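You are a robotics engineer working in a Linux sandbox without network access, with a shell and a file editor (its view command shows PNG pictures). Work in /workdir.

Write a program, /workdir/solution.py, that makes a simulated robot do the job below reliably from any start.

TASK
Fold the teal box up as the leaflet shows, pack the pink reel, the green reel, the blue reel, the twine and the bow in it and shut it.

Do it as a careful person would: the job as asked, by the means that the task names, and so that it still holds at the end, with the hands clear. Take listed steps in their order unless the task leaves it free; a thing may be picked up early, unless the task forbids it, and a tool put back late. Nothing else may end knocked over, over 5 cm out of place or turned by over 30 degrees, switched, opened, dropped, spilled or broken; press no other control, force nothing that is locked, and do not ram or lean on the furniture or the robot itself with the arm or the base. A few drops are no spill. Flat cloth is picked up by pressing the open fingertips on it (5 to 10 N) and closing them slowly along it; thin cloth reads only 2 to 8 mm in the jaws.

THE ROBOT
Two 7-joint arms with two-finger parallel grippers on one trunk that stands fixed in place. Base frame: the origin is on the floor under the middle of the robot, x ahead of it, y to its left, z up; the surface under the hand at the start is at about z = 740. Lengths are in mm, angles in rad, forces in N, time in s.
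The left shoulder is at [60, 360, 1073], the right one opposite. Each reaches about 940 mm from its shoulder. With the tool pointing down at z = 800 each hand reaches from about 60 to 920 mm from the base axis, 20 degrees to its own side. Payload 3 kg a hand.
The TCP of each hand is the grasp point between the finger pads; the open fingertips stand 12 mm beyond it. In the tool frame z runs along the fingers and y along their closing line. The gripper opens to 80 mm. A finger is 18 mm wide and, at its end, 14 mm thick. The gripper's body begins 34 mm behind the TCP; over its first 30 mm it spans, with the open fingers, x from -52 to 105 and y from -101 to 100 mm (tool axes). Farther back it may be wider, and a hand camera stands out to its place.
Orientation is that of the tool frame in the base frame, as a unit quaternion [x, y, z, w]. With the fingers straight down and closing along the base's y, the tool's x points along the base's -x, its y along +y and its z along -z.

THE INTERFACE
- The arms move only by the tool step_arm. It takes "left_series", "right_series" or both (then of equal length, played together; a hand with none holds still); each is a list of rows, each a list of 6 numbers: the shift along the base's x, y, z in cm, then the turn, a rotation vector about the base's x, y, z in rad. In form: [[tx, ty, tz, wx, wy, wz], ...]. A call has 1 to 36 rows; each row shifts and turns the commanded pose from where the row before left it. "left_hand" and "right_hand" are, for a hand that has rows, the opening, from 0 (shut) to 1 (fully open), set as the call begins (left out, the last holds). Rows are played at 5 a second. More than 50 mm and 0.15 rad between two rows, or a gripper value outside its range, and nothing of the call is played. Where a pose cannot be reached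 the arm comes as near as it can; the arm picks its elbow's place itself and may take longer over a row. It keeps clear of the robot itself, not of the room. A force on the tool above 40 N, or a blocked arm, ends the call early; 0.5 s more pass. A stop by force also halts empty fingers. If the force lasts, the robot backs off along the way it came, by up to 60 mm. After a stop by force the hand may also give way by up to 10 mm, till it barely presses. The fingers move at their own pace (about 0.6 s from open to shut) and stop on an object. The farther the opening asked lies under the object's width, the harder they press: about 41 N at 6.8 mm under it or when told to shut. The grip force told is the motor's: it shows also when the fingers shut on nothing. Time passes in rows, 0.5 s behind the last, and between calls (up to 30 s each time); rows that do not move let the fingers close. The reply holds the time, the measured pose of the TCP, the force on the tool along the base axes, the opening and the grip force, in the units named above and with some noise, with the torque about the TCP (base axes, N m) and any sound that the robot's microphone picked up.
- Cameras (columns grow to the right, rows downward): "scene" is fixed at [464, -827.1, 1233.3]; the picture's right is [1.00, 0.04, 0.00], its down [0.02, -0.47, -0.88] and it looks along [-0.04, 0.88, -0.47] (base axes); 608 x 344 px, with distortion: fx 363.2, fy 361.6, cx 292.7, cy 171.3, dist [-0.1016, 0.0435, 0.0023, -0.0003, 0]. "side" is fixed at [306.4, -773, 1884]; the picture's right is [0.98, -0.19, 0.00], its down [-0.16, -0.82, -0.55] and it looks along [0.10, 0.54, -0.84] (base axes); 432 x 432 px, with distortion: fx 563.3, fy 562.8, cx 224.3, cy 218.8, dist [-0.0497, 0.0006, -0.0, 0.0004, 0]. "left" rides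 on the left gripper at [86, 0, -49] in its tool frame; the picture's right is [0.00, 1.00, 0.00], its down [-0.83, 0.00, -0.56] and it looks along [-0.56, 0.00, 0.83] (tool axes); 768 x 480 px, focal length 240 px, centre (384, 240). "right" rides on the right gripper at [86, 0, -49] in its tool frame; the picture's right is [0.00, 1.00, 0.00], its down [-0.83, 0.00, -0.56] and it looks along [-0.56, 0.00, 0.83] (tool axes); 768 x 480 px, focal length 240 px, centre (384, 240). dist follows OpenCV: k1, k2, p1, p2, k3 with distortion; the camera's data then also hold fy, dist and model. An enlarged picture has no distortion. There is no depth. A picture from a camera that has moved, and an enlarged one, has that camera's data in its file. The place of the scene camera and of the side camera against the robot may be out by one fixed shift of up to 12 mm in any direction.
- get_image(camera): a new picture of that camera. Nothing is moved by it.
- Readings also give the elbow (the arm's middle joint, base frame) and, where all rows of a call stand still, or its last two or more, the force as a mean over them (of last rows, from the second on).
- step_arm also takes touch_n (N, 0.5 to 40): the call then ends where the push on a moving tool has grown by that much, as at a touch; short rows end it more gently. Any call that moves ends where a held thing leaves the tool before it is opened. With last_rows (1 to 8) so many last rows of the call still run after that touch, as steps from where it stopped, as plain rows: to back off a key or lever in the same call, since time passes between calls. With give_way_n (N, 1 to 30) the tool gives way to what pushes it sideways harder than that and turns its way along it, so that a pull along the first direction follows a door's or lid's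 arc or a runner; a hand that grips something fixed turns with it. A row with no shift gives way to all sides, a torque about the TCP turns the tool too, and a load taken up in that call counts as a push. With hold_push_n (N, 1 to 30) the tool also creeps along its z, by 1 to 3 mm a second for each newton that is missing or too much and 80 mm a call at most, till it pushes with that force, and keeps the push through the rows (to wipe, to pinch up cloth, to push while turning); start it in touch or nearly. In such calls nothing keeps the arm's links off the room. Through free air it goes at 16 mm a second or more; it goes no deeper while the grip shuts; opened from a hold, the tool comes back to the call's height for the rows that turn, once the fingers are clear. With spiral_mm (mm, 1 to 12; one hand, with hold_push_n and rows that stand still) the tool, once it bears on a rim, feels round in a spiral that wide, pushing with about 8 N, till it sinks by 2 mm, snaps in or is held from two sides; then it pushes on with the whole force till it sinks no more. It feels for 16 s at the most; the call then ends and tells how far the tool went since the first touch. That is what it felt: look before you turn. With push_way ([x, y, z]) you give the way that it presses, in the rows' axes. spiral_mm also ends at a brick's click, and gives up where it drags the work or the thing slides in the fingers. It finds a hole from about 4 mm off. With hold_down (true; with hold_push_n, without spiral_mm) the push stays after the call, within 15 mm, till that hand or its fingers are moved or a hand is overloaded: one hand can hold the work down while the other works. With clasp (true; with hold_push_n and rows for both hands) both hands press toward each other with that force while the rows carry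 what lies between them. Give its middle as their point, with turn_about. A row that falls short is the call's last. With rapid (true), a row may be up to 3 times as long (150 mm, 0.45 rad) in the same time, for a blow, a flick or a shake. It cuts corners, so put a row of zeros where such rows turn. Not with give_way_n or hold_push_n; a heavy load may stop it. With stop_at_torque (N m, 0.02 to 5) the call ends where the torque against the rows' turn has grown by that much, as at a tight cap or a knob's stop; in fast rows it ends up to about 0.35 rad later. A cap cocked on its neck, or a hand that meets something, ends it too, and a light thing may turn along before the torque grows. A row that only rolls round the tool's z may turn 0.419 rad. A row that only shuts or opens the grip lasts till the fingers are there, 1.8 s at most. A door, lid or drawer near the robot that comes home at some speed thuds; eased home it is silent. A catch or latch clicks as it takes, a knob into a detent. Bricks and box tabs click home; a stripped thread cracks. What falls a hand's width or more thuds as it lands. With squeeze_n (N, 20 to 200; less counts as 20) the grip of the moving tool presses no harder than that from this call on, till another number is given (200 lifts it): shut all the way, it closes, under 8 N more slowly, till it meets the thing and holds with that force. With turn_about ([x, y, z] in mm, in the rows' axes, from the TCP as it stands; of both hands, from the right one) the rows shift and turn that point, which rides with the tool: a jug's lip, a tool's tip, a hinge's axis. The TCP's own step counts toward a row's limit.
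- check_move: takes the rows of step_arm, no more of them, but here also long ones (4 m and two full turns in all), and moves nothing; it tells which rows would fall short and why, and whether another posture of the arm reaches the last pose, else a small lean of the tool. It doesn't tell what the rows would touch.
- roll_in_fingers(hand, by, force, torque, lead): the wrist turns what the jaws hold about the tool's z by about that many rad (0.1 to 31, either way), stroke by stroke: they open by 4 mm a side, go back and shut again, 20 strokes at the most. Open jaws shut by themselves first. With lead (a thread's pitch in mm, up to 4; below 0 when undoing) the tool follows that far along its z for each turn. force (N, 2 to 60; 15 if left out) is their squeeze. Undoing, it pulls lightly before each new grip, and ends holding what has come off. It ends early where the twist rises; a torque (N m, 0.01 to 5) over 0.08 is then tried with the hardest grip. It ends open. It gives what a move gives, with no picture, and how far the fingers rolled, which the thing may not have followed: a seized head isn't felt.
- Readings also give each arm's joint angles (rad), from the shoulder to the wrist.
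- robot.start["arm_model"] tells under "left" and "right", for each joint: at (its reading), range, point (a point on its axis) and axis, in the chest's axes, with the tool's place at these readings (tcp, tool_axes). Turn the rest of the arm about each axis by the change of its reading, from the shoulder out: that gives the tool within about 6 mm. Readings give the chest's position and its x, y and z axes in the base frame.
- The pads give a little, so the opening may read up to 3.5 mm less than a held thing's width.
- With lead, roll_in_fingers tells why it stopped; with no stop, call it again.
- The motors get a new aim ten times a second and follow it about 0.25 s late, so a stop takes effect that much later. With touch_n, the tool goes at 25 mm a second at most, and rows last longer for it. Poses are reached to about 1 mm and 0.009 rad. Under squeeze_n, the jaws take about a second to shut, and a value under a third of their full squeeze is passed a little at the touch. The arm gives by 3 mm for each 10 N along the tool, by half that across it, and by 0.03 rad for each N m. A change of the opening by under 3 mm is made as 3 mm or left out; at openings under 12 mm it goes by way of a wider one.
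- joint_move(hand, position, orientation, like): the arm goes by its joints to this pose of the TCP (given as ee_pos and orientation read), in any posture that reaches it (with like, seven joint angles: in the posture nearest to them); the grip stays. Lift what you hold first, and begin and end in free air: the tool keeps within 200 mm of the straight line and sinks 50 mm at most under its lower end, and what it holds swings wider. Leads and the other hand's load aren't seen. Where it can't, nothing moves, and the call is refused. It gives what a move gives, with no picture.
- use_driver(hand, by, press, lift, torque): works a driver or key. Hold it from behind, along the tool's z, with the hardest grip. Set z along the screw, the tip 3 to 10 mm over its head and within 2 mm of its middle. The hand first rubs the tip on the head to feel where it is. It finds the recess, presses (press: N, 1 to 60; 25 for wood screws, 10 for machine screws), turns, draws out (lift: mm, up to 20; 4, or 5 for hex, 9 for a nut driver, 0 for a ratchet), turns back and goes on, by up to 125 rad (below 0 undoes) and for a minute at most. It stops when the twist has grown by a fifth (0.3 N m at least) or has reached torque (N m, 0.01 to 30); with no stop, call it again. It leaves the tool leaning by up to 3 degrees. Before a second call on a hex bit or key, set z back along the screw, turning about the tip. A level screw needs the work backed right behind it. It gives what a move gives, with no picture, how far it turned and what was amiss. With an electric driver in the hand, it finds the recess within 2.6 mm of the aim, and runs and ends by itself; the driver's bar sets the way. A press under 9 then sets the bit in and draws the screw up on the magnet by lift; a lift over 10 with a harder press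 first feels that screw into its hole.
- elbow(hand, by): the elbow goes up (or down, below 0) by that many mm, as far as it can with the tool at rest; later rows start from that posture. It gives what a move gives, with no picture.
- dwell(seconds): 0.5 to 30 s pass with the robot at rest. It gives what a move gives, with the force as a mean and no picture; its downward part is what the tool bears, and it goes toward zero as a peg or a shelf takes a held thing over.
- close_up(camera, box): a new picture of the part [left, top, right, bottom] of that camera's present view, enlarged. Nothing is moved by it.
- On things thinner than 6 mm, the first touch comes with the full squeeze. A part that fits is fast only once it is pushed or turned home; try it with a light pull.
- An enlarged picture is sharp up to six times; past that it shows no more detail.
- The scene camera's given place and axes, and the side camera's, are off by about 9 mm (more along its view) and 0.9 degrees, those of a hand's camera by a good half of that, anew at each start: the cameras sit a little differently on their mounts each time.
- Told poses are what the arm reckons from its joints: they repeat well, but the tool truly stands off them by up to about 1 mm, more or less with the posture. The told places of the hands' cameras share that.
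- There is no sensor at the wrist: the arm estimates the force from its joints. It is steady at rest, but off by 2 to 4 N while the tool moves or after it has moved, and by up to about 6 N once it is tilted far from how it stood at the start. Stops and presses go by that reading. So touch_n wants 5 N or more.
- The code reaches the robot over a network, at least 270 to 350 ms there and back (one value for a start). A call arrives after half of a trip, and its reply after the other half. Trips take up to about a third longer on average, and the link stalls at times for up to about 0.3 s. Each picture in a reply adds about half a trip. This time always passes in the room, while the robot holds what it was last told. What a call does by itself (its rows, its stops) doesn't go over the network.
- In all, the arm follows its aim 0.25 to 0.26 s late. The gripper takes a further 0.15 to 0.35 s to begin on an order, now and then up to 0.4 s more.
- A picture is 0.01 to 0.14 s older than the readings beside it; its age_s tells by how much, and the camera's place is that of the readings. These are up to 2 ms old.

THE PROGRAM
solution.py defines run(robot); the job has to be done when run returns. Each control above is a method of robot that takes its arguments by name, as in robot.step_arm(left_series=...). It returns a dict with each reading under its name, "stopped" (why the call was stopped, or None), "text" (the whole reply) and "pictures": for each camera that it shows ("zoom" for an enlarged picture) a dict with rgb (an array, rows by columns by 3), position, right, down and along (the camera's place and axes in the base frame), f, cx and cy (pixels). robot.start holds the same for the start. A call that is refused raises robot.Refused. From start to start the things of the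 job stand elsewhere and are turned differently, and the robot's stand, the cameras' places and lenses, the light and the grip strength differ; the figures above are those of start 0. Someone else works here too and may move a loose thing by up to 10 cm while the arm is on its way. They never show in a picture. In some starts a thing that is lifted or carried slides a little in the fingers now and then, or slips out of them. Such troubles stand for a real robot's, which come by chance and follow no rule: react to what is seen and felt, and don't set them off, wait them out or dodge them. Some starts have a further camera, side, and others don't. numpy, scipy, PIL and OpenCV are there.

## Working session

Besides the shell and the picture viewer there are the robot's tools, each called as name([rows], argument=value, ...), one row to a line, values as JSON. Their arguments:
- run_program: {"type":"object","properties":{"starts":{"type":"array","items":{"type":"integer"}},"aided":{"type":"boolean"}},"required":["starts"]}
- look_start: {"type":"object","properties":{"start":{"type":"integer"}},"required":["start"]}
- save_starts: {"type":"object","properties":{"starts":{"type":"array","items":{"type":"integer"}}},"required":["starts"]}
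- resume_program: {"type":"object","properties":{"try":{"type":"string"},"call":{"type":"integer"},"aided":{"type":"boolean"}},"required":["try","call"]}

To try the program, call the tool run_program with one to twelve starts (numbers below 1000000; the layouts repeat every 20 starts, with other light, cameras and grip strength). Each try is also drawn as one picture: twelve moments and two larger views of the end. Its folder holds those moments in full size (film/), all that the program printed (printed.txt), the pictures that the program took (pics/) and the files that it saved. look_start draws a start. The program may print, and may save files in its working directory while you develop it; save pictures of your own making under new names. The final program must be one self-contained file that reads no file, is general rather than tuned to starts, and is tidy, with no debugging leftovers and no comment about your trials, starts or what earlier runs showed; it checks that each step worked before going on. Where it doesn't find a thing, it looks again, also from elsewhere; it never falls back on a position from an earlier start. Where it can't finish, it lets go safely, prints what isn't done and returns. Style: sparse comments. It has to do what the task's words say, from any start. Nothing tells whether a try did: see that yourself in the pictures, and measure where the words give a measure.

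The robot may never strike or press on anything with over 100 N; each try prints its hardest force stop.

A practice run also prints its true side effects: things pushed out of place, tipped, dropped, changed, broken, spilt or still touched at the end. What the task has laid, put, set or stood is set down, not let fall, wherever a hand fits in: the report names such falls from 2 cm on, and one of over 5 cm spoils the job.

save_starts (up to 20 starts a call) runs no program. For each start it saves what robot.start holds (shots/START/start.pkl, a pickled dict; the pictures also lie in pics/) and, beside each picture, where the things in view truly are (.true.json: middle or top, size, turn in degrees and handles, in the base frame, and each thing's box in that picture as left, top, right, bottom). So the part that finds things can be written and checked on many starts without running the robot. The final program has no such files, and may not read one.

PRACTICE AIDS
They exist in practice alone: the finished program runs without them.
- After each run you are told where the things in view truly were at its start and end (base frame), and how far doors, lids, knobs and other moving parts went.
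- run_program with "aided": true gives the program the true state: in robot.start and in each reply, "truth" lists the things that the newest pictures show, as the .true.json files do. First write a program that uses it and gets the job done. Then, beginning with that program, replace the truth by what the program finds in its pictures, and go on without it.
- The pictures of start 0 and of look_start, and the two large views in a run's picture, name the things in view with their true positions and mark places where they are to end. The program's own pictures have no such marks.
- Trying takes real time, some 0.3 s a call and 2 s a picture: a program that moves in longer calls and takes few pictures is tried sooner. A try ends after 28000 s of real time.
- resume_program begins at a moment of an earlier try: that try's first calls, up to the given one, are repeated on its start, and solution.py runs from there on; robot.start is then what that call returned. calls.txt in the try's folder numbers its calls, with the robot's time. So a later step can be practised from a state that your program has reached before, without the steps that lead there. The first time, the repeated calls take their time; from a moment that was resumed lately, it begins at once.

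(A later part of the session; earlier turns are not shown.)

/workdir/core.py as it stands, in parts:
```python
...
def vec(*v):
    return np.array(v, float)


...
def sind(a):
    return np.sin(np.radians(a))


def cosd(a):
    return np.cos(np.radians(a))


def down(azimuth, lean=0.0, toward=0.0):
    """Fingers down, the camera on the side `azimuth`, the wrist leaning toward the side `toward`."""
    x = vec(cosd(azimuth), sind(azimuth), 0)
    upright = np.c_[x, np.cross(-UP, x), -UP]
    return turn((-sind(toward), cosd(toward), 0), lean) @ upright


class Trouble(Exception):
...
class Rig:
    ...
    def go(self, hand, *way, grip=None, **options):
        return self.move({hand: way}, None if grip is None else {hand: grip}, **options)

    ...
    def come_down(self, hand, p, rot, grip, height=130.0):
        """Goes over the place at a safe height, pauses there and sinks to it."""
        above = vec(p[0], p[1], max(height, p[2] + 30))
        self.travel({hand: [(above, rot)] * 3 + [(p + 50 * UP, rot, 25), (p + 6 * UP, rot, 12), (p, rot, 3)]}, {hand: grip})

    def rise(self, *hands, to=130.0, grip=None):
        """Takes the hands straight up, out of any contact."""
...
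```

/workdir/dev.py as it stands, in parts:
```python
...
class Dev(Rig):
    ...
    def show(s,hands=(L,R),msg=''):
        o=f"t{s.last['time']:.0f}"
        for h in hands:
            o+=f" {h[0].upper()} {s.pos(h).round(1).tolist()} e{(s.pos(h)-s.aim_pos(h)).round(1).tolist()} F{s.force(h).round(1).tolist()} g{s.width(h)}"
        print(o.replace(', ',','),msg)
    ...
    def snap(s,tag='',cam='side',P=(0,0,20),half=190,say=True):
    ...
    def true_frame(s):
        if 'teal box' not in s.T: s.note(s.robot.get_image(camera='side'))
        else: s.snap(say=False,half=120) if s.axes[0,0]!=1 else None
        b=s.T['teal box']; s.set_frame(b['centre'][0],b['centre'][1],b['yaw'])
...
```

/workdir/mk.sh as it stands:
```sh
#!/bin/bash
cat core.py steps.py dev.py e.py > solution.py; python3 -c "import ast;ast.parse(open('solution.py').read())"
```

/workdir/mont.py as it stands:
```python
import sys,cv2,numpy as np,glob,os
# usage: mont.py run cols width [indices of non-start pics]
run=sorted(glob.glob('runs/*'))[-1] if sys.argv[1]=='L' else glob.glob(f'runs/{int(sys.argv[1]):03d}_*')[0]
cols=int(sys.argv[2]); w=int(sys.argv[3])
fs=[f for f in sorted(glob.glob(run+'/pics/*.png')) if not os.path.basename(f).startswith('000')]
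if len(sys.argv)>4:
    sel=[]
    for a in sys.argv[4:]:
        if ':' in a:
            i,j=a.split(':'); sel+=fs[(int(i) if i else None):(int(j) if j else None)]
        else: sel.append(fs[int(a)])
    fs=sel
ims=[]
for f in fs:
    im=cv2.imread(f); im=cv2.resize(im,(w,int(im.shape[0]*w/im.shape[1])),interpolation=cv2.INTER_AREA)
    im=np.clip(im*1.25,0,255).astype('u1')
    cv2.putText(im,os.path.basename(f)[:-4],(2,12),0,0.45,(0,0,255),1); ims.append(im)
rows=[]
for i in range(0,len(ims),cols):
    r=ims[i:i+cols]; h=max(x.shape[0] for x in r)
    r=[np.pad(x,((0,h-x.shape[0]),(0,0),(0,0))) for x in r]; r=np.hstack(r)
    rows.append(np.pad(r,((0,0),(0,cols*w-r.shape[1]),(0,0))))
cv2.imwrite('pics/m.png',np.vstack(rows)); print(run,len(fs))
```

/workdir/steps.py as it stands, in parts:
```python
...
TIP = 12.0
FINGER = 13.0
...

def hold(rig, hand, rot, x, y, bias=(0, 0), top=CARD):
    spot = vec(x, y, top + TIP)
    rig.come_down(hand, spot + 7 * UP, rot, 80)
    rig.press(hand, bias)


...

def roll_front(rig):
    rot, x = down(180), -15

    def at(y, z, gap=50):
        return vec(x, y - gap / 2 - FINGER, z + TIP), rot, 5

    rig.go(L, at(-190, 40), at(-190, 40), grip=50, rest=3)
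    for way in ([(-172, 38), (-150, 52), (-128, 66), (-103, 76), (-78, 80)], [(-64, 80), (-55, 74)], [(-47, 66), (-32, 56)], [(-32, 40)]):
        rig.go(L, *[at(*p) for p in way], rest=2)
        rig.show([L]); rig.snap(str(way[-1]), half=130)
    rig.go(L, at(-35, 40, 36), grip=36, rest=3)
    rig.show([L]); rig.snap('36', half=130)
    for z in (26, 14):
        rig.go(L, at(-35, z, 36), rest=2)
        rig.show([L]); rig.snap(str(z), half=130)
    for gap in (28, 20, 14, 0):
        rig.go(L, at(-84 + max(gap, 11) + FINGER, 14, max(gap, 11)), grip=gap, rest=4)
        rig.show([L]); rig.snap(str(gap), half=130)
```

resume_program(try="027_start2", call=79, aided=true)

```text
start 2: the program ran to its end; ended at 296 s after 28 calls; force stops 8, the hardest at 48 N; side effects: rb box back is still touched; picture: runs/028_start2/film.png
truly, at the start (base frame, mm): teal box middle [528.0, -179.0, 741.0], turned 178.0 degrees; pink reel middle [709.0, 117.0, 757.0], turned 62.0 degrees; teal box inside top [528.0, -181.0, 743.0], turned 178.0 degrees; green reel middle [635.0, 66.0, 757.0], turned 62.0 degrees; blue reel middle [635.0, 157.0, 757.0], turned 62.0 degrees; twine middle [561.0, 106.0, 757.0], turned 62.0 degrees; bow middle [561.0, 196.0, 757.0], turned 62.0 degrees; teal box back wall middle [524.0, -284.0, 741.0], turned to -0.0 degrees (shut 90.0, open 0.0); teal box left back ear middle [634.0, -288.0, 741.0], turned to 0.0 degrees (shut 90.0, open 0.0); teal box left side middle [638.0, -183.0, 741.0], turned to 0.0 degrees (shut 90.0, open 0.0); yellow t-shirt middle [601.0, 409.0, 770.0], its own corners (two of the hem, then the upper outer ends) [[571.0, 397.0, 751.0], [596.0, 392.0, 741.0], [661.0, 324.0, 741.0], [578.0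, 510.0, 742.0]], the middle of its top edge [647.0, 427.0, 742.0], 22% lying open; teal box lid middle [521.0, -384.0, 741.0], turned to 0.0 degrees (shut 90.0, open 0.0); gift wrap work board middle [617.0, 121.0, 744.0], turned 62.0 degrees; teal box left lid wing middle [621.0, -391.0, 741.0], turned to 0.0 degrees (shut 90.0, open 0.0); teal box right back ear middle [415.0, -279.0, 741.0], turned to 0.0 degrees (shut 90.0, open 0.0); teal box right side middle [418.0, -175.0, 741.0], turned to 0.0 degrees (shut 90.0, open 0.0)
truly, at the end (base frame, mm): teal box middle [530.0, -202.0, 742.0], turned 172.0 degrees; pink reel middle [709.0, 117.0, 757.0], turned 62.0 degrees; teal box inside top [529.0, -204.0, 743.0], turned 172.0 degrees; green reel middle [635.0, 66.0, 757.0], turned 62.0 degrees; twine middle [561.0, 106.0, 757.0], turned 62.0 degrees; teal box back wall middle [515.0, -306.0, 741.0], turned to -0.0 degrees (shut 90.0, open 0.0); teal box inner wall middle [542.0, -110.0, 811.0], turned to 1.5 degrees (shut 90.0, open 0.0); teal box right back ear middle [423.0, -293.0, 764.0], turned to -6.9 degrees (shut 90.0, open 0.0); teal box wall top middle [543.0, -100.0, 786.0], turned to 48.1 degrees (shut 90.0, open 0.0); teal box right side middle [440.0, -190.0, 765.0], turned to 81.2 degrees (shut 90.0, open 0.0); teal box front wall middle [542.0, -110.0, 762.0], turned to 62.0 degrees (shut 90.0, open 0.0); teal box left front ear middle [602.0, -135.0, 770.0], turned to 93.7 degrees (shut 90.0, open 0.0); teal box right front ear middle [479.0, -120.0, 769.0], turned to 97.8 degrees (shut 90.0, open 0.0); teal box left back ear middle [606.0, -318.0, 764.0], turned to -1.3 degrees (shut 90.0, open 0.0); teal box lid middle [502.0, -405.0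, 741.0], turned to 0.0 degrees (shut 90.0, open 0.0); teal box left side middle [620.0, -214.0, 765.0], turned to 79.1 degrees (shut 90.0, open 0.0)
truly, parts that move: teal box back wall turns from 90 (shut) to 0 (open) degrees: -0 at the start, -0 to -0 on the way, -0 at the end; teal box left back ear turns from 90 (shut) to 0 (open) degrees: 0 at the start, -1.4 to 0 on the way, -1.3 at the end; teal box left side turns from 90 (shut) to 0 (open) degrees: 0 at the start, 0 to 87.5 on the way, 79.1 at the end; teal box lid turns from 90 (shut) to 0 (open) degrees: 0 at the start, 0 to 0 on the way, 0 at the end; teal box left lid wing turns from 90 (shut) to 0 (open) degrees: 0 at the start, 0 to 0 on the way, 0 at the end; teal box right back ear turns from 90 (shut) to 0 (open) degrees: 0 at the start, -7 to 0 on the way, -6.9 at the end; teal box right side turns from 90 (shut) to 0 (open) degrees: 0 at the start, 0 to 87.6 on the way, 81.2 at the end; teal box right front ear turns from 90 (shut) to 0 (open) degrees: -7 at the start, -7 to 172 on the way, 97.8 at the end
] g36.4 
   36 BOX(-2,9,1 yaw174 tilt0) fw=102 iw=8 lfe=135 ls=67 rbe=-7 rfe=136 rs=68 wt=44
t274 L [-22.1,-61.4,67.9] e[-7.1,4.6,29.9] F[0.4,-2.5,5.5] g36.0 stopped in row 8 (left hand): the force on the tool passed its limit at 46 N (the readings are from after the stop); the commanded pose is now the measured one
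t274 L [-22.1,-61.4,67.9] e[0.0,0.0,0.0] F[0.4,-2.5,5.5] g36.0 
   26 BOX(-3,11,1 yaw174 tilt0) fw=100 iw=9 lfe=138 ls=73 rbe=-7 rfe=138 rs=73 wt=58
t277 L [-23.7,-59.4,67.5] e[-8.7,6.6,41.5] F[0.2,-2.8,5.9] g36.0 stopped in row 7 (left hand): the force on the tool passed its limit at 48 N (the readings are from after the stop); the commanded pose is now the measured one
t277 L [-23.7,-59.4,67.5] e[0.0,0.0,0.0] F[0.2,-2.8,5.9] g36.0 
   14 BOX(-4,13,1 yaw173 tilt0) fw=99 iw=9 lfe=135 ls=74 rbe=-7 rfe=136 rs=73 wt=59
t280 L [-23.7,-57.2,67.8] e[-8.7,12.8,41.8] F[-1.1,-1.8,6.0] g28.2 stopped in row 7 (left hand): the force on the tool passed its limit at 44 N (the readings are from after the stop); the commanded pose is now the measured one
t280 L [-23.7,-57.2,67.8] e[0.0,0.0,0.0] F[-1.1,-1.8,6.0] g28.2 
   28 BOX(-4,13,1 yaw173 tilt0) fw=98 iw=9 lfe=132 ls=75 rbe=-7 rfe=136 rs=76 wt=60
t282 L [-23.9,-56.4,67.1] e[-8.9,17.6,41.1] F[-0.6,-1.8,6.8] g20.1 stopped in row 7 (left hand): the force on the tool passed its limit at 44 N (the readings are from after the stop); the commanded pose is now the measured one
t282 L [-23.9,-56.4,67.1] e[0.0,0.0,0.0] F[-0.6,-1.8,6.8] g20.1 
   20 BOX(-5,12,1 yaw173 tilt0) fw=96 iw=8 lfe=129 ls=78 rbe=-7 rfe=133 rs=78 wt=64
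t285 L [-24.3,-58.0,66.7] e[-9.3,19.0,40.7] F[-0.6,-1.7,6.3] g13.9 stopped in row 8 (left hand): the force on the tool passed its limit at 46 N (the readings are from after the stop); the commanded pose is now the measured one
t285 L [-24.3,-58.0,66.7] e[0.0,0.0,0.0] F[-0.6,-1.7,6.3] g13.9 
   14 BOX(-5,8,1 yaw173 tilt0) fw=95 iw=8 lfe=124 ls=80 rbe=-7 rfe=129 rs=81 wt=66
t288 L [-23.8,-61.7,63.8] e[-8.8,16.8,37.8] F[0.3,0.5,3.4] g0.7 stopped in row 8 (left hand): the force on the tool passed its limit at 47 N (the readings are from after the stop); the commanded pose is now the measured one
t288 L [-23.8,-61.7,63.8] e[0.0,0.0,0.0] F[0.3,0.5,3.4] g0.7 
   0 BOX(-4,2,1 yaw173 tilt0) fw=89 iw=4 lfe=112 ls=88 rbe=-7 rfe=111 rs=88 wt=85
   end BOX(-4,24,2 yaw172 tilt0) fw=62 iw=2 lbe=-1 lfe=94 rbe=-7 rfe=98 rs=81 wt=48
    BOX(-4,24,2 yaw172 tilt0) fw=62 iw=2 lbe=-1 lfe=94 rbe=-7 rfe=98 rs=81 wt=48
```

```bash
cd /workdir && head -20 runs/028_start2/printed.txt | cut -c1-200; python3 mont.py L 4 400 -13:-1
```

```text
t260 L [-16.4,-115.4,92.2] e[-1.4,0.6,0.2] F[0.3,-3.0,-0.4] g50.3 
   (-78, 80) BOX(-0,1,1 yaw178 tilt0) fw=90 iw=5 lfe=94 rbe=-7 rfe=98 rs=64 wt=6
t264 L [-16.2,-91.3,88.3] e[-1.2,1.7,2.3] F[-0.0,-2.4,1.3] g50.3 
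   (-55, 74) BOX(-0,1,1 yaw178 tilt0) fw=104 iw=9 lfe=143 rbe=-7 rfe=135 rs=64 wt=11
t267 L [-18.1,-74.0,76.4] e[-3.1,-4.0,8.4] F[7.1,-19.7,17.2] g47.9 
   (-32, 56) BOX(-1,3,1 yaw177 tilt0) fw=109 iw=8 lfe=150 ls=63 rbe=-7 rfe=149 rs=63 wt=29
t269 L [-20.2,-72.0,78.9] e[-5.2,-2.0,26.9] F[2.3,-7.4,8.5] g49.6 stopped in row 4 (left hand): the force on the tool passed its limit at 46 N (the readings are from after the stop); the commanded pos
t269 L [-20.2,-72.0,78.9] e[0.0,0.0,0.0] F[2.3,-7.4,8.5] g49.6 
   (-32, 40) BOX(-2,8,1 yaw176 tilt0) fw=109 iw=6 lfe=147 ls=61 rbe=-7 rfe=147 rs=62 wt=25
t271 L [-20.5,-65.8,73.0] e[-5.5,0.2,21.0] F[1.1,-2.3,1.6] g36.4 stopped in row 7 (left hand): the force on the tool passed its limit at 44 N (the readings are from after the stop); the commanded pose
t271 L [-20.5,-65.8,73.0] e[0.0,0.0,0.0] F[1.1,-2.3,1.6] g36.4 
   36 BOX(-2,9,1 yaw174 tilt0) fw=102 iw=8 lfe=135 ls=67 rbe=-7 rfe=136 rs=68 wt=44
t274 L [-22.1,-61.4,67.9] e[-7.1,4.6,29.9] F[0.4,-2.5,5.5] g36.0 stopped in row 8 (left hand): the force on the tool passed its limit at 46 N (the readings are from after the stop); the commanded pose
t274 L [-22.1,-61.4,67.9] e[0.0,0.0,0.0] F[0.4,-2.5,5.5] g36.0 
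   26 BOX(-3,11,1 yaw174 tilt0) fw=100 iw=9 lfe=138 ls=73 rbe=-7 rfe=138 rs=73 wt=58
t277 L [-23.7,-59.4,67.5] e[-8.7,6.6,41.5] F[0.2,-2.8,5.9] g36.0 stopped in row 7 (left hand): the force on the tool passed its limit at 48 N (the readings are from after the stop); the commanded pose
t277 L [-23.7,-59.4,67.5] e[0.0,0.0,0.0] F[0.2,-2.8,5.9] g36.0 
   14 BOX(-4,13,1 yaw173 tilt0) fw=99 iw=9 lfe=135 ls=74 rbe=-7 rfe=136 rs=73 wt=59
t280 L [-23.7,-57.2,67.8] e[-8.7,12.8,41.8] F[-1.1,-1.8,6.0] g28.2 stopped in row 7 (left hand): the force on the tool passed its limit at 44 N (the readings are from after the stop); the commanded po
t280 L [-23.7,-57.2,67.8] e[0.0,0.0,0.0] F[-1.1,-1.8,6.0] g28.2 
runs/028_start2 12
```

View /workdir/pics/m.png

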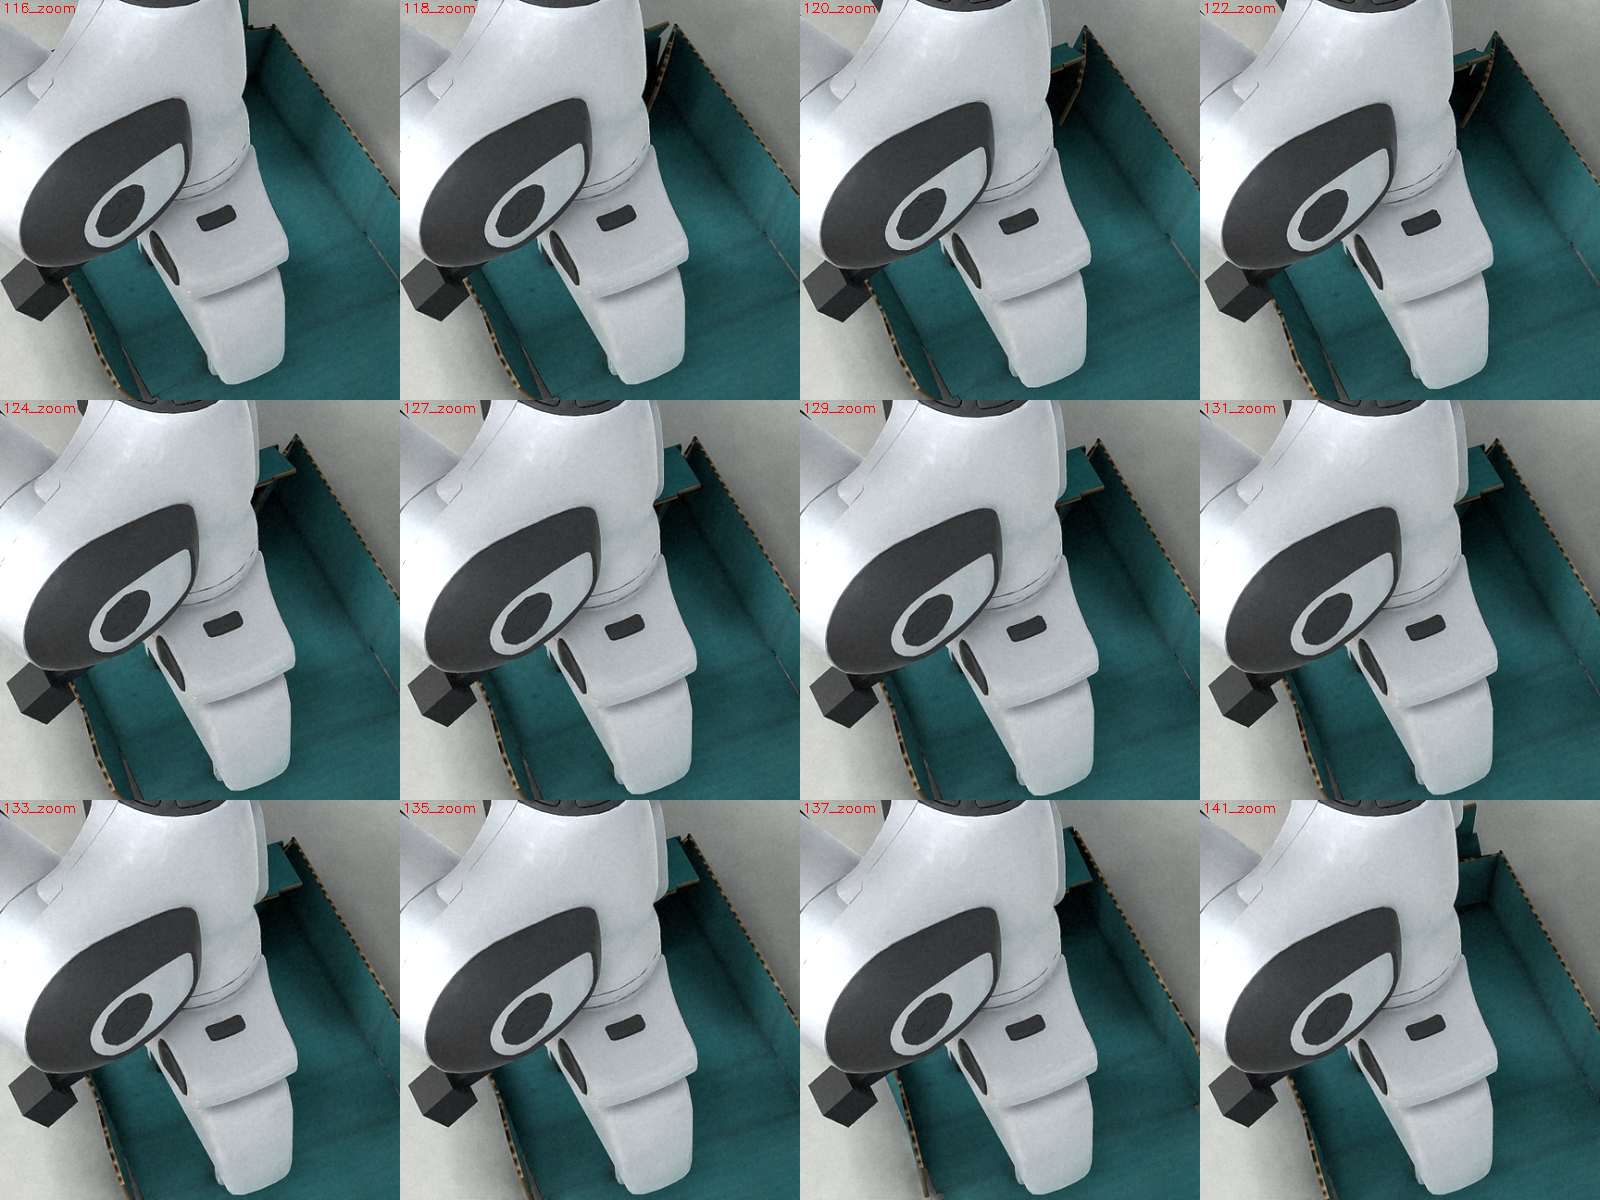

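```bash
cd /workdir
python3 - <<'EOF'
s=open('steps.py').read()
a=s.index('def roll_front')
s=s[:a]+'''def stand_side(rig, hand, s, end):
    rot = down(90 * end, 12, 90 * end)
    start = vec(135 * s, 66 * end, 28 + TIP)
    rig.come_down(hand, start, rot, 0)
    rig.go(hand, (vec(98.5 * s, start[1], start[2]), rot, 5), rest=2)
    rig.show([hand]); rig.snap('stand')
    rig.go(hand, (start, rot, 5))
    rig.rise(hand)


def roll_front(rig):
    rot, x = down(180), -15

    def at(y, z, gap=50):
        return vec(x, y - gap / 2 - FINGER, z + TIP), rot, 4

    def over(a):
        r = 48 - 13 * a / 70
        return -82 + r * sind(a) - 1.5 * cosd(a), 48.5 + r * cosd(a) + 5 * sind(a)

    rig.come_down(L, at(-185, 44)[0], rot, 50)
    for way in ([(-172, 46), (-150, 63), (-128, 80), (-103, 92), (-83, 96)], [over(10), over(20)], [over(30), over(40)], [over(50), over(60)],
                [over(70), (-40, 61)], [(-36, 54)], [(-33, 46)], [(-32, 38)]):
        why = rig.go(L, *[at(*p) for p in way], rest=2)
        rig.show([L]); rig.snap(str(np.round(way[-1])), half=130)
        if why:
            raise Trouble(why)
'''
open('steps.py','w').write(s)
EOF
cat > e.py <<'EOF'
def main(g):
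    g.true_frame()
    g.rise(L)
    stand_side(g,L,-1,-1); stand_side(g,L,1,-1)
    roll_front(g)
EOF
./mk.sh
```

```text
(no output)
```

resume_program(try="027_start2", call=79, aided=true)

```text
start 2: the program ran to its end; ended at 310 s after 29 calls; force stops 1, the hardest at 45 N; side effects: rb box is still touched; rb box inner is still touched; rb box back is still touched; rb box lid is still touched; picture: runs/029_start2/film.png
truly, at the start (base frame, mm): teal box middle [528.0, -179.0, 741.0], turned 178.0 degrees; pink reel middle [709.0, 117.0, 757.0], turned 62.0 degrees; teal box inside top [528.0, -181.0, 743.0], turned 178.0 degrees; green reel middle [635.0, 66.0, 757.0], turned 62.0 degrees; blue reel middle [635.0, 157.0, 757.0], turned 62.0 degrees; twine middle [561.0, 106.0, 757.0], turned 62.0 degrees; bow middle [561.0, 196.0, 757.0], turned 62.0 degrees; teal box back wall middle [524.0, -284.0, 741.0], turned to -0.0 degrees (shut 90.0, open 0.0); teal box left back ear middle [634.0, -288.0, 741.0], turned to 0.0 degrees (shut 90.0, open 0.0); teal box left side middle [638.0, -183.0, 741.0], turned to 0.0 degrees (shut 90.0, open 0.0); yellow t-shirt middle [601.0, 409.0, 770.0], its own corners (two of the hem, then the upper outer ends) [[571.0, 397.0, 751.0], [596.0, 392.0, 741.0], [661.0, 324.0, 741.0], [578.0, 510.0, 742.0]], the middle of its top edge [647.0, 427.0, 742.0], 22% lying open; teal box lid middle [521.0, -384.0, 741.0], turned to 0.0 degrees (shut 90.0, open 0.0); gift wrap work board middle [617.0, 121.0, 744.0], turned 62.0 degrees; teal box left lid wing middle [621.0, -391.0, 741.0], turned to 0.0 degrees (shut 90.0, open 0.0); teal box right back ear middle [415.0, -279.0, 741.0],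 turned to 0.0 degrees (shut 90.0, open 0.0); teal box right side middle [418.0, -175.0, 741.0], turned to 0.0 degrees (shut 90.0, open 0.0)
truly, at the end (base frame, mm): teal box middle [529.0, -182.0, 741.0], turned 177.0 degrees; pink reel middle [709.0, 117.0, 757.0], turned 62.0 degrees; teal box inside top [529.0, -183.0, 743.0], turned 177.0 degrees; green reel middle [635.0, 66.0, 757.0], turned 62.0 degrees; blue reel middle [635.0, 157.0, 757.0], turned 62.0 degrees; twine middle [561.0, 106.0, 757.0], turned 62.0 degrees; bow middle [561.0, 196.0, 757.0], turned 62.0 degrees; teal box wall top middle [533.0, -113.0, 789.0], turned to 49.5 degrees (shut 90.0, open 0.0); teal box inner wall middle [531.0, -137.0, 799.0], turned to 8.3 degrees (shut 90.0, open 0.0); teal box back wall middle [522.0, -287.0, 741.0], turned to -0.0 degrees (shut 90.0, open 0.0); teal box front wall middle [533.0, -105.0, 765.0], turned to 101.4 degrees (shut 90.0, open 0.0); teal box right back ear middle [424.0, -280.0, 762.0], turned to -6.9 degrees (shut 90.0, open 0.0); teal box left front ear middle [607.0, -128.0, 771.0], turned to 132.5 degrees (shut 90.0, open 0.0); teal box right side middle [433.0, -176.0, 763.0], turned to 67.9 degrees (shut 90.0, open 0.0); teal box right front ear middle [457.0, -119.0, 771.0], turned to 132.7 degrees (shut 90.0, open 0.0); teal box left side middle [624.0, -187.0, 763.0], turned to 68.2 degrees (shut 90.0, open 0.0)
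truly, parts that move: teal box back wall turns from 90 (shut) to 0 (open) degrees: -0 at the start, -0 to -0 on the way, -0 at the end; teal box left back ear turns from 90 (shut) to 0 (open) degrees: 0 at the start, -1.4 to 0 on the way, -1.3 at the end; teal box left side turns from 90 (shut) to 0 (open) degrees: 0 at the start, 0 to 91.3 on the way, 68.2 at the end; teal box lid turns from 90 (shut) to 0 (open) degrees: 0 at the start, 0 to 0 on the way, 0 at the end; teal box left lid wing turns from 90 (shut) to 0 (open) degrees: 0 at the start, 0 to 0 on the way, 0 at the end; teal box right back ear turns from 90 (shut) to 0 (open) degrees: 0 at the start, -6.9 to 0 on the way, -6.9 at the end; teal box right side turns from 90 (shut) to 0 (open) degrees: 0 at the start, 0 to 92 on the way, 67.9 at the end; teal box inner wall turns from 90 (shut) to 0 (open) degrees: 1 at the start, 1 to 12.2 on the way, 8.3 at the end
t261 L [-100.1,-65.7,44.3] e[-1.6,0.3,4.3] F[-2.2,-4.7,8.2] g0.0 
   stand BOX(0,0,1 yaw178 tilt0) fw=31 lbe=-1 lfe=94 ls=91 rbe=-7 rs=64
t274 L [100.1,-66.4,44.7] e[1.6,-0.4,4.7] F[9.7,-4.9,14.7] g0.0 
   stand BOX(0,0,1 yaw178 tilt0) fw=31 lbe=-1 rbe=-7 rfe=98 rs=92
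t292 L [-16.7,-121.7,107.2] e[-1.7,-0.7,-0.8] F[1.9,-1.4,-3.8] g50.3 
   [-83  96] BOX(-0,1,1 yaw178 tilt0) fw=85 iw=5 lfe=94 rbe=-7 rfe=98 rs=68 wt=6
t295 L [-16.8,-107.3,104.3] e[-1.8,-1.0,0.5] F[1.7,-3.7,0.7] g50.3 
   [-68.  92.] BOX(-0,1,1 yaw178 tilt0) fw=94 iw=6 lfe=102 rbe=-7 rfe=99 rs=68 wt=7
t297 L [-16.8,-95.2,96.3] e[-1.8,-0.2,1.5] F[1.8,-2.8,3.9] g50.3 
   [-57.  83.] BOX(-0,1,1 yaw178 tilt0) fw=97 iw=11 lfe=121 rbe=-7 rfe=112 rs=68 wt=13
t300 L [-16.8,-88.2,86.1] e[-1.8,0.6,2.8] F[1.3,-0.3,5.6] g50.3 
   [-51.  71.] BOX(-0,1,1 yaw178 tilt0) fw=99 iw=12 lfe=127 rbe=-7 rfe=121 rs=68 wt=26
t303 L [-17.1,-79.2,74.8] e[-2.1,-1.2,1.8] F[1.4,-3.8,4.2] g50.0 
   [-40  61] BOX(-0,1,1 yaw178 tilt0) fw=102 iw=12 lfe=138 ls=69 rbe=-7 rfe=135 rs=68 wt=43
t305 L [-18.0,-77.9,72.6] e[-3.0,-3.9,6.6] F[5.5,-14.7,18.8] g49.0 
   [-36  54] BOX(-0,1,1 yaw178 tilt0) fw=102 iw=9 lfe=137 ls=68 rbe=-7 rfe=135 rs=68 wt=46
t307 L [-18.6,-76.0,70.3] e[-3.6,-5.0,12.3] F[8.6,-21.3,29.4] g47.9 
   [-33  46] BOX(-1,2,1 yaw178 tilt0) fw=102 iw=5 lfe=136 ls=68 rbe=-7 rfe=135 rs=68 wt=50
t309 L [-20.6,-75.7,72.3] e[-5.6,-5.7,22.3] F[2.8,-5.3,6.1] g49.6 stopped in row 2 (left hand): the force on the tool passed its limit at 45 N (the readings are from after the stop); the commanded pose is now the measured one
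t309 L [-20.6,-75.7,72.3] e[0.0,0.0,0.0] F[2.8,-5.3,6.1] g49.6 
   [-32  38] BOX(-2,4,1 yaw177 tilt0) fw=102 iw=7 lfe=135 ls=68 rbe=-7 rfe=134 rs=68 wt=49
TROUBLE stopped in row 2 (left hand): the force on the tool passed its limit at 45 N (the readings are from after the stop); the commanded pose is now the measured one ['         ~~~~^^^^^^^^^^^^', '    roll_front(g)', '  File "solution.py", line 306, in roll_front']
```

```bash
cd /workdir && cat > e.py <<'EOF'
def main(g):
    g.true_frame()
    g.rise(L)
    s=1; rot=down(-90,12,-90)
    start=vec(135*s,-60,37+TIP)
    g.come_down(L,start,rot,0)
    for x,step,wait in ((106,5,0),(101,5,0),(98,5,0),(98,1,0),(98,5,20),(95,5,0),(92,5,0)):
        g.go(L,(vec(x*s,start[1],start[2]),rot,5),rest=2)
        if wait: g.robot.dwell(seconds=wait)
        g.show([L]); g.snap('in',P=(90,40,30),half=60)
        g.go(L,(vec(125*s,start[1],start[2]),rot,step),rest=2)
        g.snap('out',P=(90,40,30),half=60)
EOF
./mk.sh
```

```text
(no output)
```

resume_program(try="027_start2", call=79, aided=true)

```text
start 2: the program ran to its end; ended at 325 s after 32 calls; force stops 0; side effects: rb box is still touched; rb box back is still touched; rb box lid is still touched; picture: runs/030_start2/film.png
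truly, at the start (base frame, mm): teal box middle [528.0, -179.0, 741.0], turned 178.0 degrees; pink reel middle [709.0, 117.0, 757.0], turned 62.0 degrees; teal box inside top [528.0, -181.0, 743.0], turned 178.0 degrees; green reel middle [635.0, 66.0, 757.0], turned 62.0 degrees; blue reel middle [635.0, 157.0, 757.0], turned 62.0 degrees; twine middle [561.0, 106.0, 757.0], turned 62.0 degrees; bow middle [561.0, 196.0, 757.0], turned 62.0 degrees; teal box back wall middle [524.0, -284.0, 741.0], turned to -0.0 degrees (shut 90.0, open 0.0); teal box left back ear middle [634.0, -288.0, 741.0], turned to 0.0 degrees (shut 90.0, open 0.0); teal box left side middle [638.0, -183.0, 741.0], turned to 0.0 degrees (shut 90.0, open 0.0); yellow t-shirt middle [601.0, 409.0, 770.0], its own corners (two of the hem, then the upper outer ends) [[571.0, 397.0, 751.0], [596.0, 392.0, 741.0], [661.0, 324.0, 741.0], [578.0, 510.0, 742.0]], the middle of its top edge [647.0, 427.0, 742.0], 22% lying open; teal box lid middle [521.0, -384.0, 741.0], turned to 0.0 degrees (shut 90.0, open 0.0); gift wrap work board middle [617.0, 121.0, 744.0], turned 62.0 degrees; teal box left lid wing middle [621.0, -391.0, 741.0], turned to 0.0 degrees (shut 90.0, open 0.0); teal box right back ear middle [415.0, -279.0, 741.0], turned to 0.0 degrees (shut 90.0, open 0.0); teal box right side middle [418.0, -175.0, 741.0], turned to 0.0 degrees (shut 90.0, open 0.0)
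truly, at the end (base frame, mm): teal box middle [530.0, -179.0, 741.0], turned 177.0 degrees; pink reel middle [709.0, 117.0, 757.0], turned 62.0 degrees; green reel middle [635.0, 66.0, 757.0], turned 62.0 degrees; blue reel middle [635.0, 157.0, 757.0], turned 62.0 degrees; twine middle [561.0, 106.0, 757.0], turned 62.0 degrees; bow middle [561.0, 196.0, 757.0], turned 62.0 degrees; teal box back wall middle [524.0, -284.0, 741.0], turned to -0.0 degrees (shut 90.0, open 0.0); teal box right back ear middle [431.0, -279.0, 764.0], turned to -6.9 degrees (shut 90.0, open 0.0); teal box right front ear middle [472.0, -102.0, 769.0], turned to 97.8 degrees (shut 90.0, open 0.0); teal box right side middle [440.0, -175.0, 765.0], turned to 81.2 degrees (shut 90.0, open 0.0); teal box lid middle [519.0, -384.0, 741.0], turned to 0.0 degrees (shut 90.0, open 0.0); teal box left back ear middle [619.0, -289.0, 763.0], turned to -1.3 degrees (shut 90.0, open 0.0); teal box front wall middle [535.0, -77.0, 754.0], turned to 30.6 degrees (shut 90.0, open 0.0); teal box right lid wing middle [419.0, -382.0, 742.0], turned to 0.1 degrees (shut 90.0, open 0.0); teal box wall top middle [536.0, -54.0, 767.0], turned to 0.9 degrees (shut 90.0, open 0.0); teal box left side middle [624.0, -184.0, 764.0], turned to 70.1 degrees (shut 90.0, open 0.0)
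truly, parts that move: teal box back wall turns from 90 (shut) to 0 (open) degrees: -0 at the start, -0 to -0 on the way, -0 at the end; teal box left back ear turns from 90 (shut) to 0 (open) degrees: 0 at the start, -1.4 to 0 on the way, -1.3 at the end; teal box left side turns from 90 (shut) to 0 (open) degrees: 0 at the start, 0 to 70.1 on the way, 70.1 at the end; teal box lid turns from 90 (shut) to 0 (open) degrees: 0 at the start, 0 to 0 on the way, 0 at the end; teal box left lid wing turns from 90 (shut) to 0 (open) degrees: 0 at the start, 0 to 0 on the way, 0 at the end; teal box right back ear turns from 90 (shut) to 0 (open) degrees: 0 at the start, -6.9 to 0 on the way, -6.9 at the end; teal box right side turns from 90 (shut) to 0 (open) degrees: 0 at the start, 0 to 92 on the way, 81.2 at the end; teal box inner wall turns from 90 (shut) to 0 (open) degrees: 1 at the start, 1 to 1 on the way, 1 at the end
t260 L [105.8,-60.0,49.5] e[-0.2,-0.0,0.5] F[2.5,-1.5,0.7] g0.0 
   in BOX(0,0,1 yaw178 tilt0) fw=31 lbe=-1 rbe=-7 rfe=98 rs=85
   out BOX(0,0,1 yaw178 tilt0) fw=31 lbe=-1 rbe=-7 rfe=98 rs=81
t266 L [100.7,-59.3,49.1] e[-0.3,0.7,0.1] F[3.7,0.3,-0.6] g0.0 
   in BOX(0,0,1 yaw178 tilt0) fw=31 lbe=-1 rbe=-7 rfe=98 rs=91
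   out BOX(0,0,1 yaw178 tilt0) fw=31 lbe=-1 rbe=-7 rfe=98 rs=81
t272 L [99.7,-59.8,49.1] e[1.7,0.2,0.1] F[6.7,-1.4,-0.7] g0.0 
   in BOX(0,0,1 yaw178 tilt0) fw=31 lbe=-1 rbe=-7 rfe=98 rs=92
   out BOX(0,0,1 yaw178 tilt0) fw=31 lbe=-1 rbe=-7 rfe=98 rs=81
t278 L [99.7,-60.1,49.4] e[1.7,-0.1,0.4] F[4.9,-0.3,-0.7] g0.0 
   in BOX(0,0,1 yaw178 tilt0) fw=31 lbe=-1 rbe=-7 rfe=98 rs=92
   out BOX(0,0,1 yaw178 tilt0) fw=31 lbe=-1 rbe=-7 rfe=98 rs=81
t288 L [99.4,-59.0,49.5] e[1.4,1.0,0.5] F[4.4,-1.6,0.4] g0.0 
   in BOX(0,0,1 yaw178 tilt0) fw=31 lbe=-1 rbe=-7 rfe=98 rs=92
   out BOX(0,0,1 yaw178 tilt0) fw=31 lbe=-1 rbe=-7 rfe=98 rs=81
t315 L [98.0,-58.7,49.5] e[3.0,1.3,0.5] F[9.1,-1.1,2.2] g0.0 
   in BOX(-1,1,1 yaw178 tilt0) fw=31 lbe=-1 rbe=-7 rfe=98 rs=92
   out BOX(-1,1,1 yaw178 tilt0) fw=31 lbe=-1 rbe=-7 rfe=98 rs=81
t322 L [95.9,-58.5,50.1] e[3.9,1.5,1.1] F[14.0,-3.9,5.7] g0.0 
   in BOX(-2,1,1 yaw177 tilt0) fw=31 lbe=-1 rbe=-7 rfe=98 rs=92
   out BOX(-3,1,1 yaw177 tilt0) fw=31 lbe=-1 rbe=-7 rfe=98 rs=81
```

```bash
cd /workdir && for r in 004 005 006 008 010; do ls runs/${r}_*/pics/*.png | wc -l; grep -c close_up runs/${r}_*/calls.txt; done; grep -l "camera looks level" runs/*/*.py 2>/dev/null; ls runs/008_start0
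```

```text
11
5
11
6
8
3
22
18
19
15
runs/005_start0/solution.py
calls.txt
film
film.png
pics
printed.txt
solution.py
```

```bash
cd /workdir && python3 mont.py 5 2 700 1:5; ls runs/005_start0/pics/
```

```text
runs/005_start0 4
000_left.json
000_left.png
000_right.json
000_right.png
000_scene.json
000_scene.png
000_side.json
000_side.png
004_left.json
004_left.png
005_zoom.json
005_zoom.png
009_zoom.json
009_zoom.png
010_zoom.json
010_zoom.png
012_zoom.json
012_zoom.png
016_zoom.json
016_zoom.png
017_zoom.json
017_zoom.png
```

View /workdir/pics/m.png

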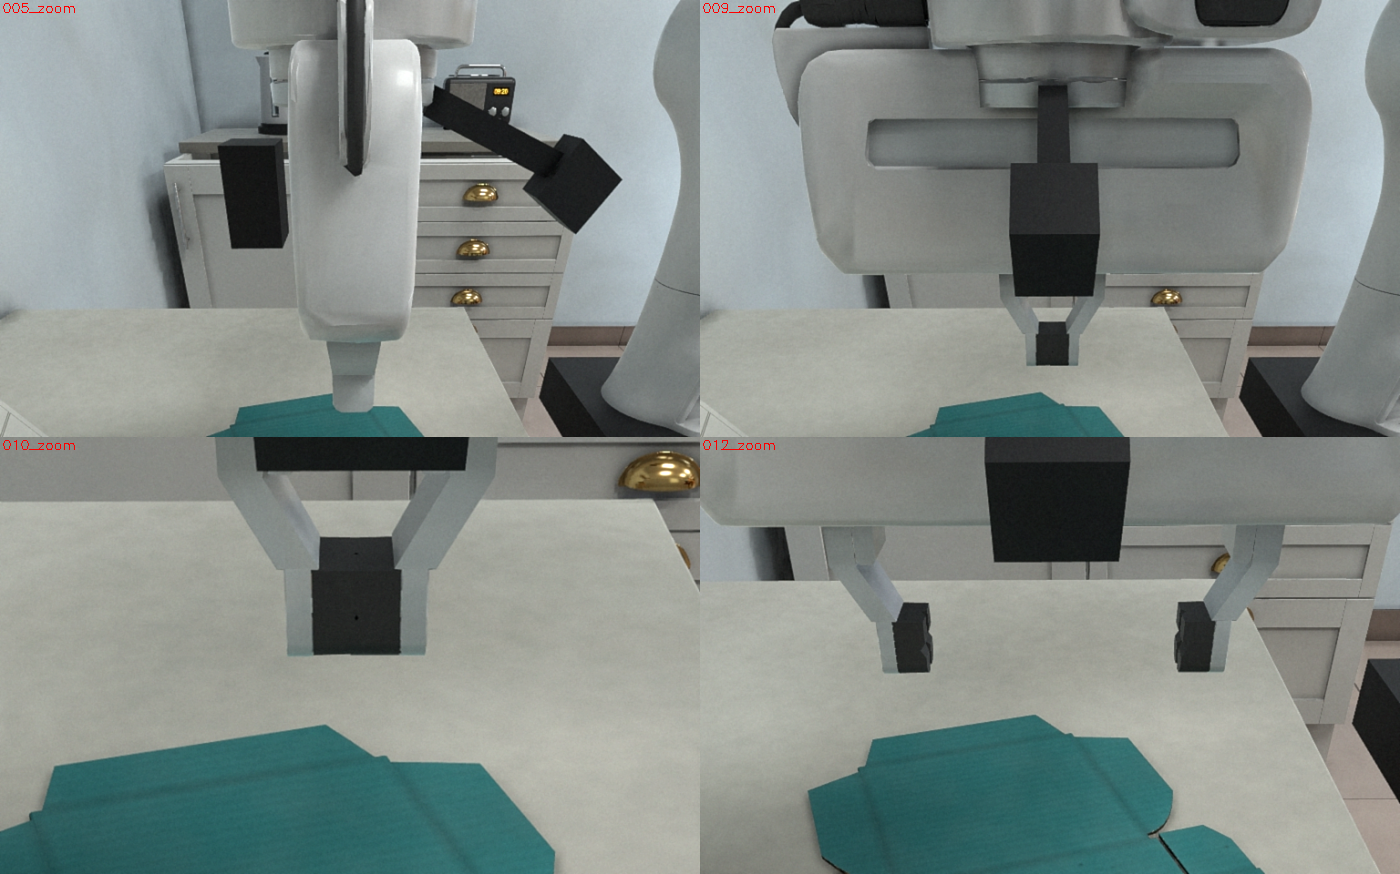

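```bash
cd /workdir
python3 - <<'EOF'
s=open('steps.py').read()
s=s.replace("start = vec(135 * s, 66 * end, 28 + TIP)","start = vec(130 * s, 60 * end, 37 + TIP)").replace("vec(98.5 * s","vec(100 * s")
s=s.replace("""    rig.show([hand]); rig.snap('stand')
""","")
open('steps.py','w').write(s)
EOF
cat > e.py <<'EOF'
def main(g):
    g.true_frame()
    g.rise(L)
    stand_side(g,L,-1,-1); stand_side(g,L,1,-1)
    roll_front(g)
EOF
./mk.sh
```

```text
(no output)
```

resume_program(try="027_start2", call=79, aided=true)

```text
start 2: the program ran to its end; ended at 287 s after 13 calls; force stops 1, the hardest at 40 N; side effects: rb box is still touched; rb box inner is still touched; picture: runs/031_start2/film.png
truly, at the start (base frame, mm): teal box middle [528.0, -179.0, 741.0], turned 178.0 degrees; pink reel middle [709.0, 117.0, 757.0], turned 62.0 degrees; teal box inside top [528.0, -181.0, 743.0], turned 178.0 degrees; green reel middle [635.0, 66.0, 757.0], turned 62.0 degrees; blue reel middle [635.0, 157.0, 757.0], turned 62.0 degrees; twine middle [561.0, 106.0, 757.0], turned 62.0 degrees; bow middle [561.0, 196.0, 757.0], turned 62.0 degrees; teal box back wall middle [524.0, -284.0, 741.0], turned to -0.0 degrees (shut 90.0, open 0.0); teal box left back ear middle [634.0, -288.0, 741.0], turned to 0.0 degrees (shut 90.0, open 0.0); teal box left side middle [638.0, -183.0, 741.0], turned to 0.0 degrees (shut 90.0, open 0.0); yellow t-shirt middle [601.0, 409.0, 770.0], its own corners (two of the hem, then the upper outer ends) [[571.0, 397.0, 751.0], [596.0, 392.0, 741.0], [661.0, 324.0, 741.0], [578.0, 510.0, 742.0]], the middle of its top edge [647.0, 427.0, 742.0], 22% lying open; teal box lid middle [521.0, -384.0, 741.0],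 turned to 0.0 degrees (shut 90.0, open 0.0); gift wrap work board middle [617.0, 121.0, 744.0], turned 62.0 degrees; teal box left lid wing middle [621.0, -391.0, 741.0], turned to 0.0 degrees (shut 90.0, open 0.0); teal box right back ear middle [415.0, -279.0, 741.0], turned to 0.0 degrees (shut 90.0, open 0.0); teal box right side middle [418.0, -175.0, 741.0], turned to 0.0 degrees (shut 90.0, open 0.0)
truly, at the end (base frame, mm): teal box middle [526.0, -185.0, 742.0], turned 178.0 degrees; pink reel middle [709.0, 117.0, 757.0], turned 62.0 degrees; teal box inside top [526.0, -187.0, 744.0], turned 178.0 degrees; green reel middle [635.0, 66.0, 757.0], turned 62.0 degrees; blue reel middle [635.0, 157.0, 757.0], turned 62.0 degrees; twine middle [561.0, 106.0, 757.0], turned 62.0 degrees; bow middle [561.0, 196.0, 757.0], turned 62.0 degrees; teal box back wall middle [522.0, -290.0, 741.0], turned to 0.4 degrees (shut 90.0, open 0.0); teal box inner wall middle [532.0, -53.0, 800.0], turned to 3.2 degrees (shut 90.0, open 0.0); teal box right back ear middle [429.0, -286.0, 764.0], turned to -6.9 degrees (shut 90.0, open 0.0); teal box wall top middle [531.0, -69.0, 779.0], turned to 3.4 degrees (shut 90.0, open 0.0); teal box right side middle [436.0, -181.0, 765.0], turned to 81.2 degrees (shut 90.0, open 0.0); teal box front wall middle [530.0, -87.0, 760.0], turned to 46.1 degrees (shut 90.0, open 0.0); teal box left front ear middle [592.0, -111.0, 771.0], turned to 93.6 degrees (shut 90.0, open 0.0); teal box left back ear middle [613.0, -293.0, 764.0], turned to -1.3 degrees (shut 90.0, open 0.0); teal box lid middle [518.0, -390.0, 741.0], turned to -0.0 degrees (shut 90.0, open 0.0)
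truly, parts that move: teal box back wall turns from 90 (shut) to 0 (open) degrees: -0 at the start, -0 to 0.4 on the way, 0.4 at the end; teal box left back ear turns from 90 (shut) to 0 (open) degrees: 0 at the start, -1.4 to 0 on the way, -1.3 at the end; teal box left side turns from 90 (shut) to 0 (open) degrees: 0 at the start, 0 to 90.3 on the way, 79.1 at the end; teal box lid turns from 90 (shut) to 0 (open) degrees: 0 at the start, 0 to 0 on the way, -0 at the end; teal box left lid wing turns from 90 (shut) to 0 (open) degrees: 0 at the start, 0 to 0 on the way, 0 at the end; teal box right back ear turns from 90 (shut) to 0 (open) degrees: 0 at the start, -6.9 to 0 on the way, -6.9 at the end; teal box right side turns from 90 (shut) to 0 (open) degrees: 0 at the start, 0 to 92 on the way, 81.2 at the end; teal box inner wall turns from 90 (shut) to 0 (open) degrees: 1 at the start, 1 to 3.2 on the way, 3.2 at the end
t286 L [-15.8,-178.9,83.1] e[-0.8,-57.9,-24.9] F[-1.2,-1.0,-1.4] g50.3 stopped in row 16 (right hand): the force on the tool passed its limit at 40 N (the readings are from after the stop); the commanded pose is now the measured on
t286 L [-15.8,-178.9,83.1] e[0.0,0.0,0.0] F[-1.2,-1.0,-1.4] g50.3 
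   [-83  96] BOX(1,7,2 yaw178 tilt0) fw=46 iw=3 lbe=-1 lfe=94 rbe=-7 rs=81 wt=3
TROUBLE stopped in row 16 (right hand): the force on the tool passed its limit at 40 N (the readings are from after the stop); the commanded pose is now the measured one ['         ~~~~^^^^^^^^^^^^', '    roll_front(g)', '  File "solution.py", line 305, in roll_front']
```

```bash
cd /workdir && python3 - <<'EOF'
s=open('steps.py').read()
s=s.replace("for way in ([(-172, 46), (-150, 63), (-128, 80), (-103, 92), (-83, 96)],","for way in ([(-172, 46)], [(-150, 63)], [(-128, 80)], [(-103, 92), (-83, 96)],")
s=s.replace("rig.show([L]); rig.snap(str(np.round","rig.show(); rig.snap(str(np.round")
open('steps.py','w').write(s)
EOF
cat > e.py <<'EOF'
def main(g):
    g.true_frame(); g.show()
    g.rise(L)
    stand_side(g,L,-1,-1); stand_side(g,L,1,-1); g.show()
    g.rise(R); hold(g,R,down(0),40,80,(0,-1),force=18); g.show()
    roll_front(g)
EOF
sed -i 's/def hold(rig, hand, rot, x, y, bias=(0, 0), top=CARD):/def hold(rig, hand, rot, x, y, bias=(0, 0), top=CARD, force=24):/; s/rig.press(hand, bias)/rig.press(hand, bias, force=force)/' steps.py; ./mk.sh
```

```text
(no output)
```

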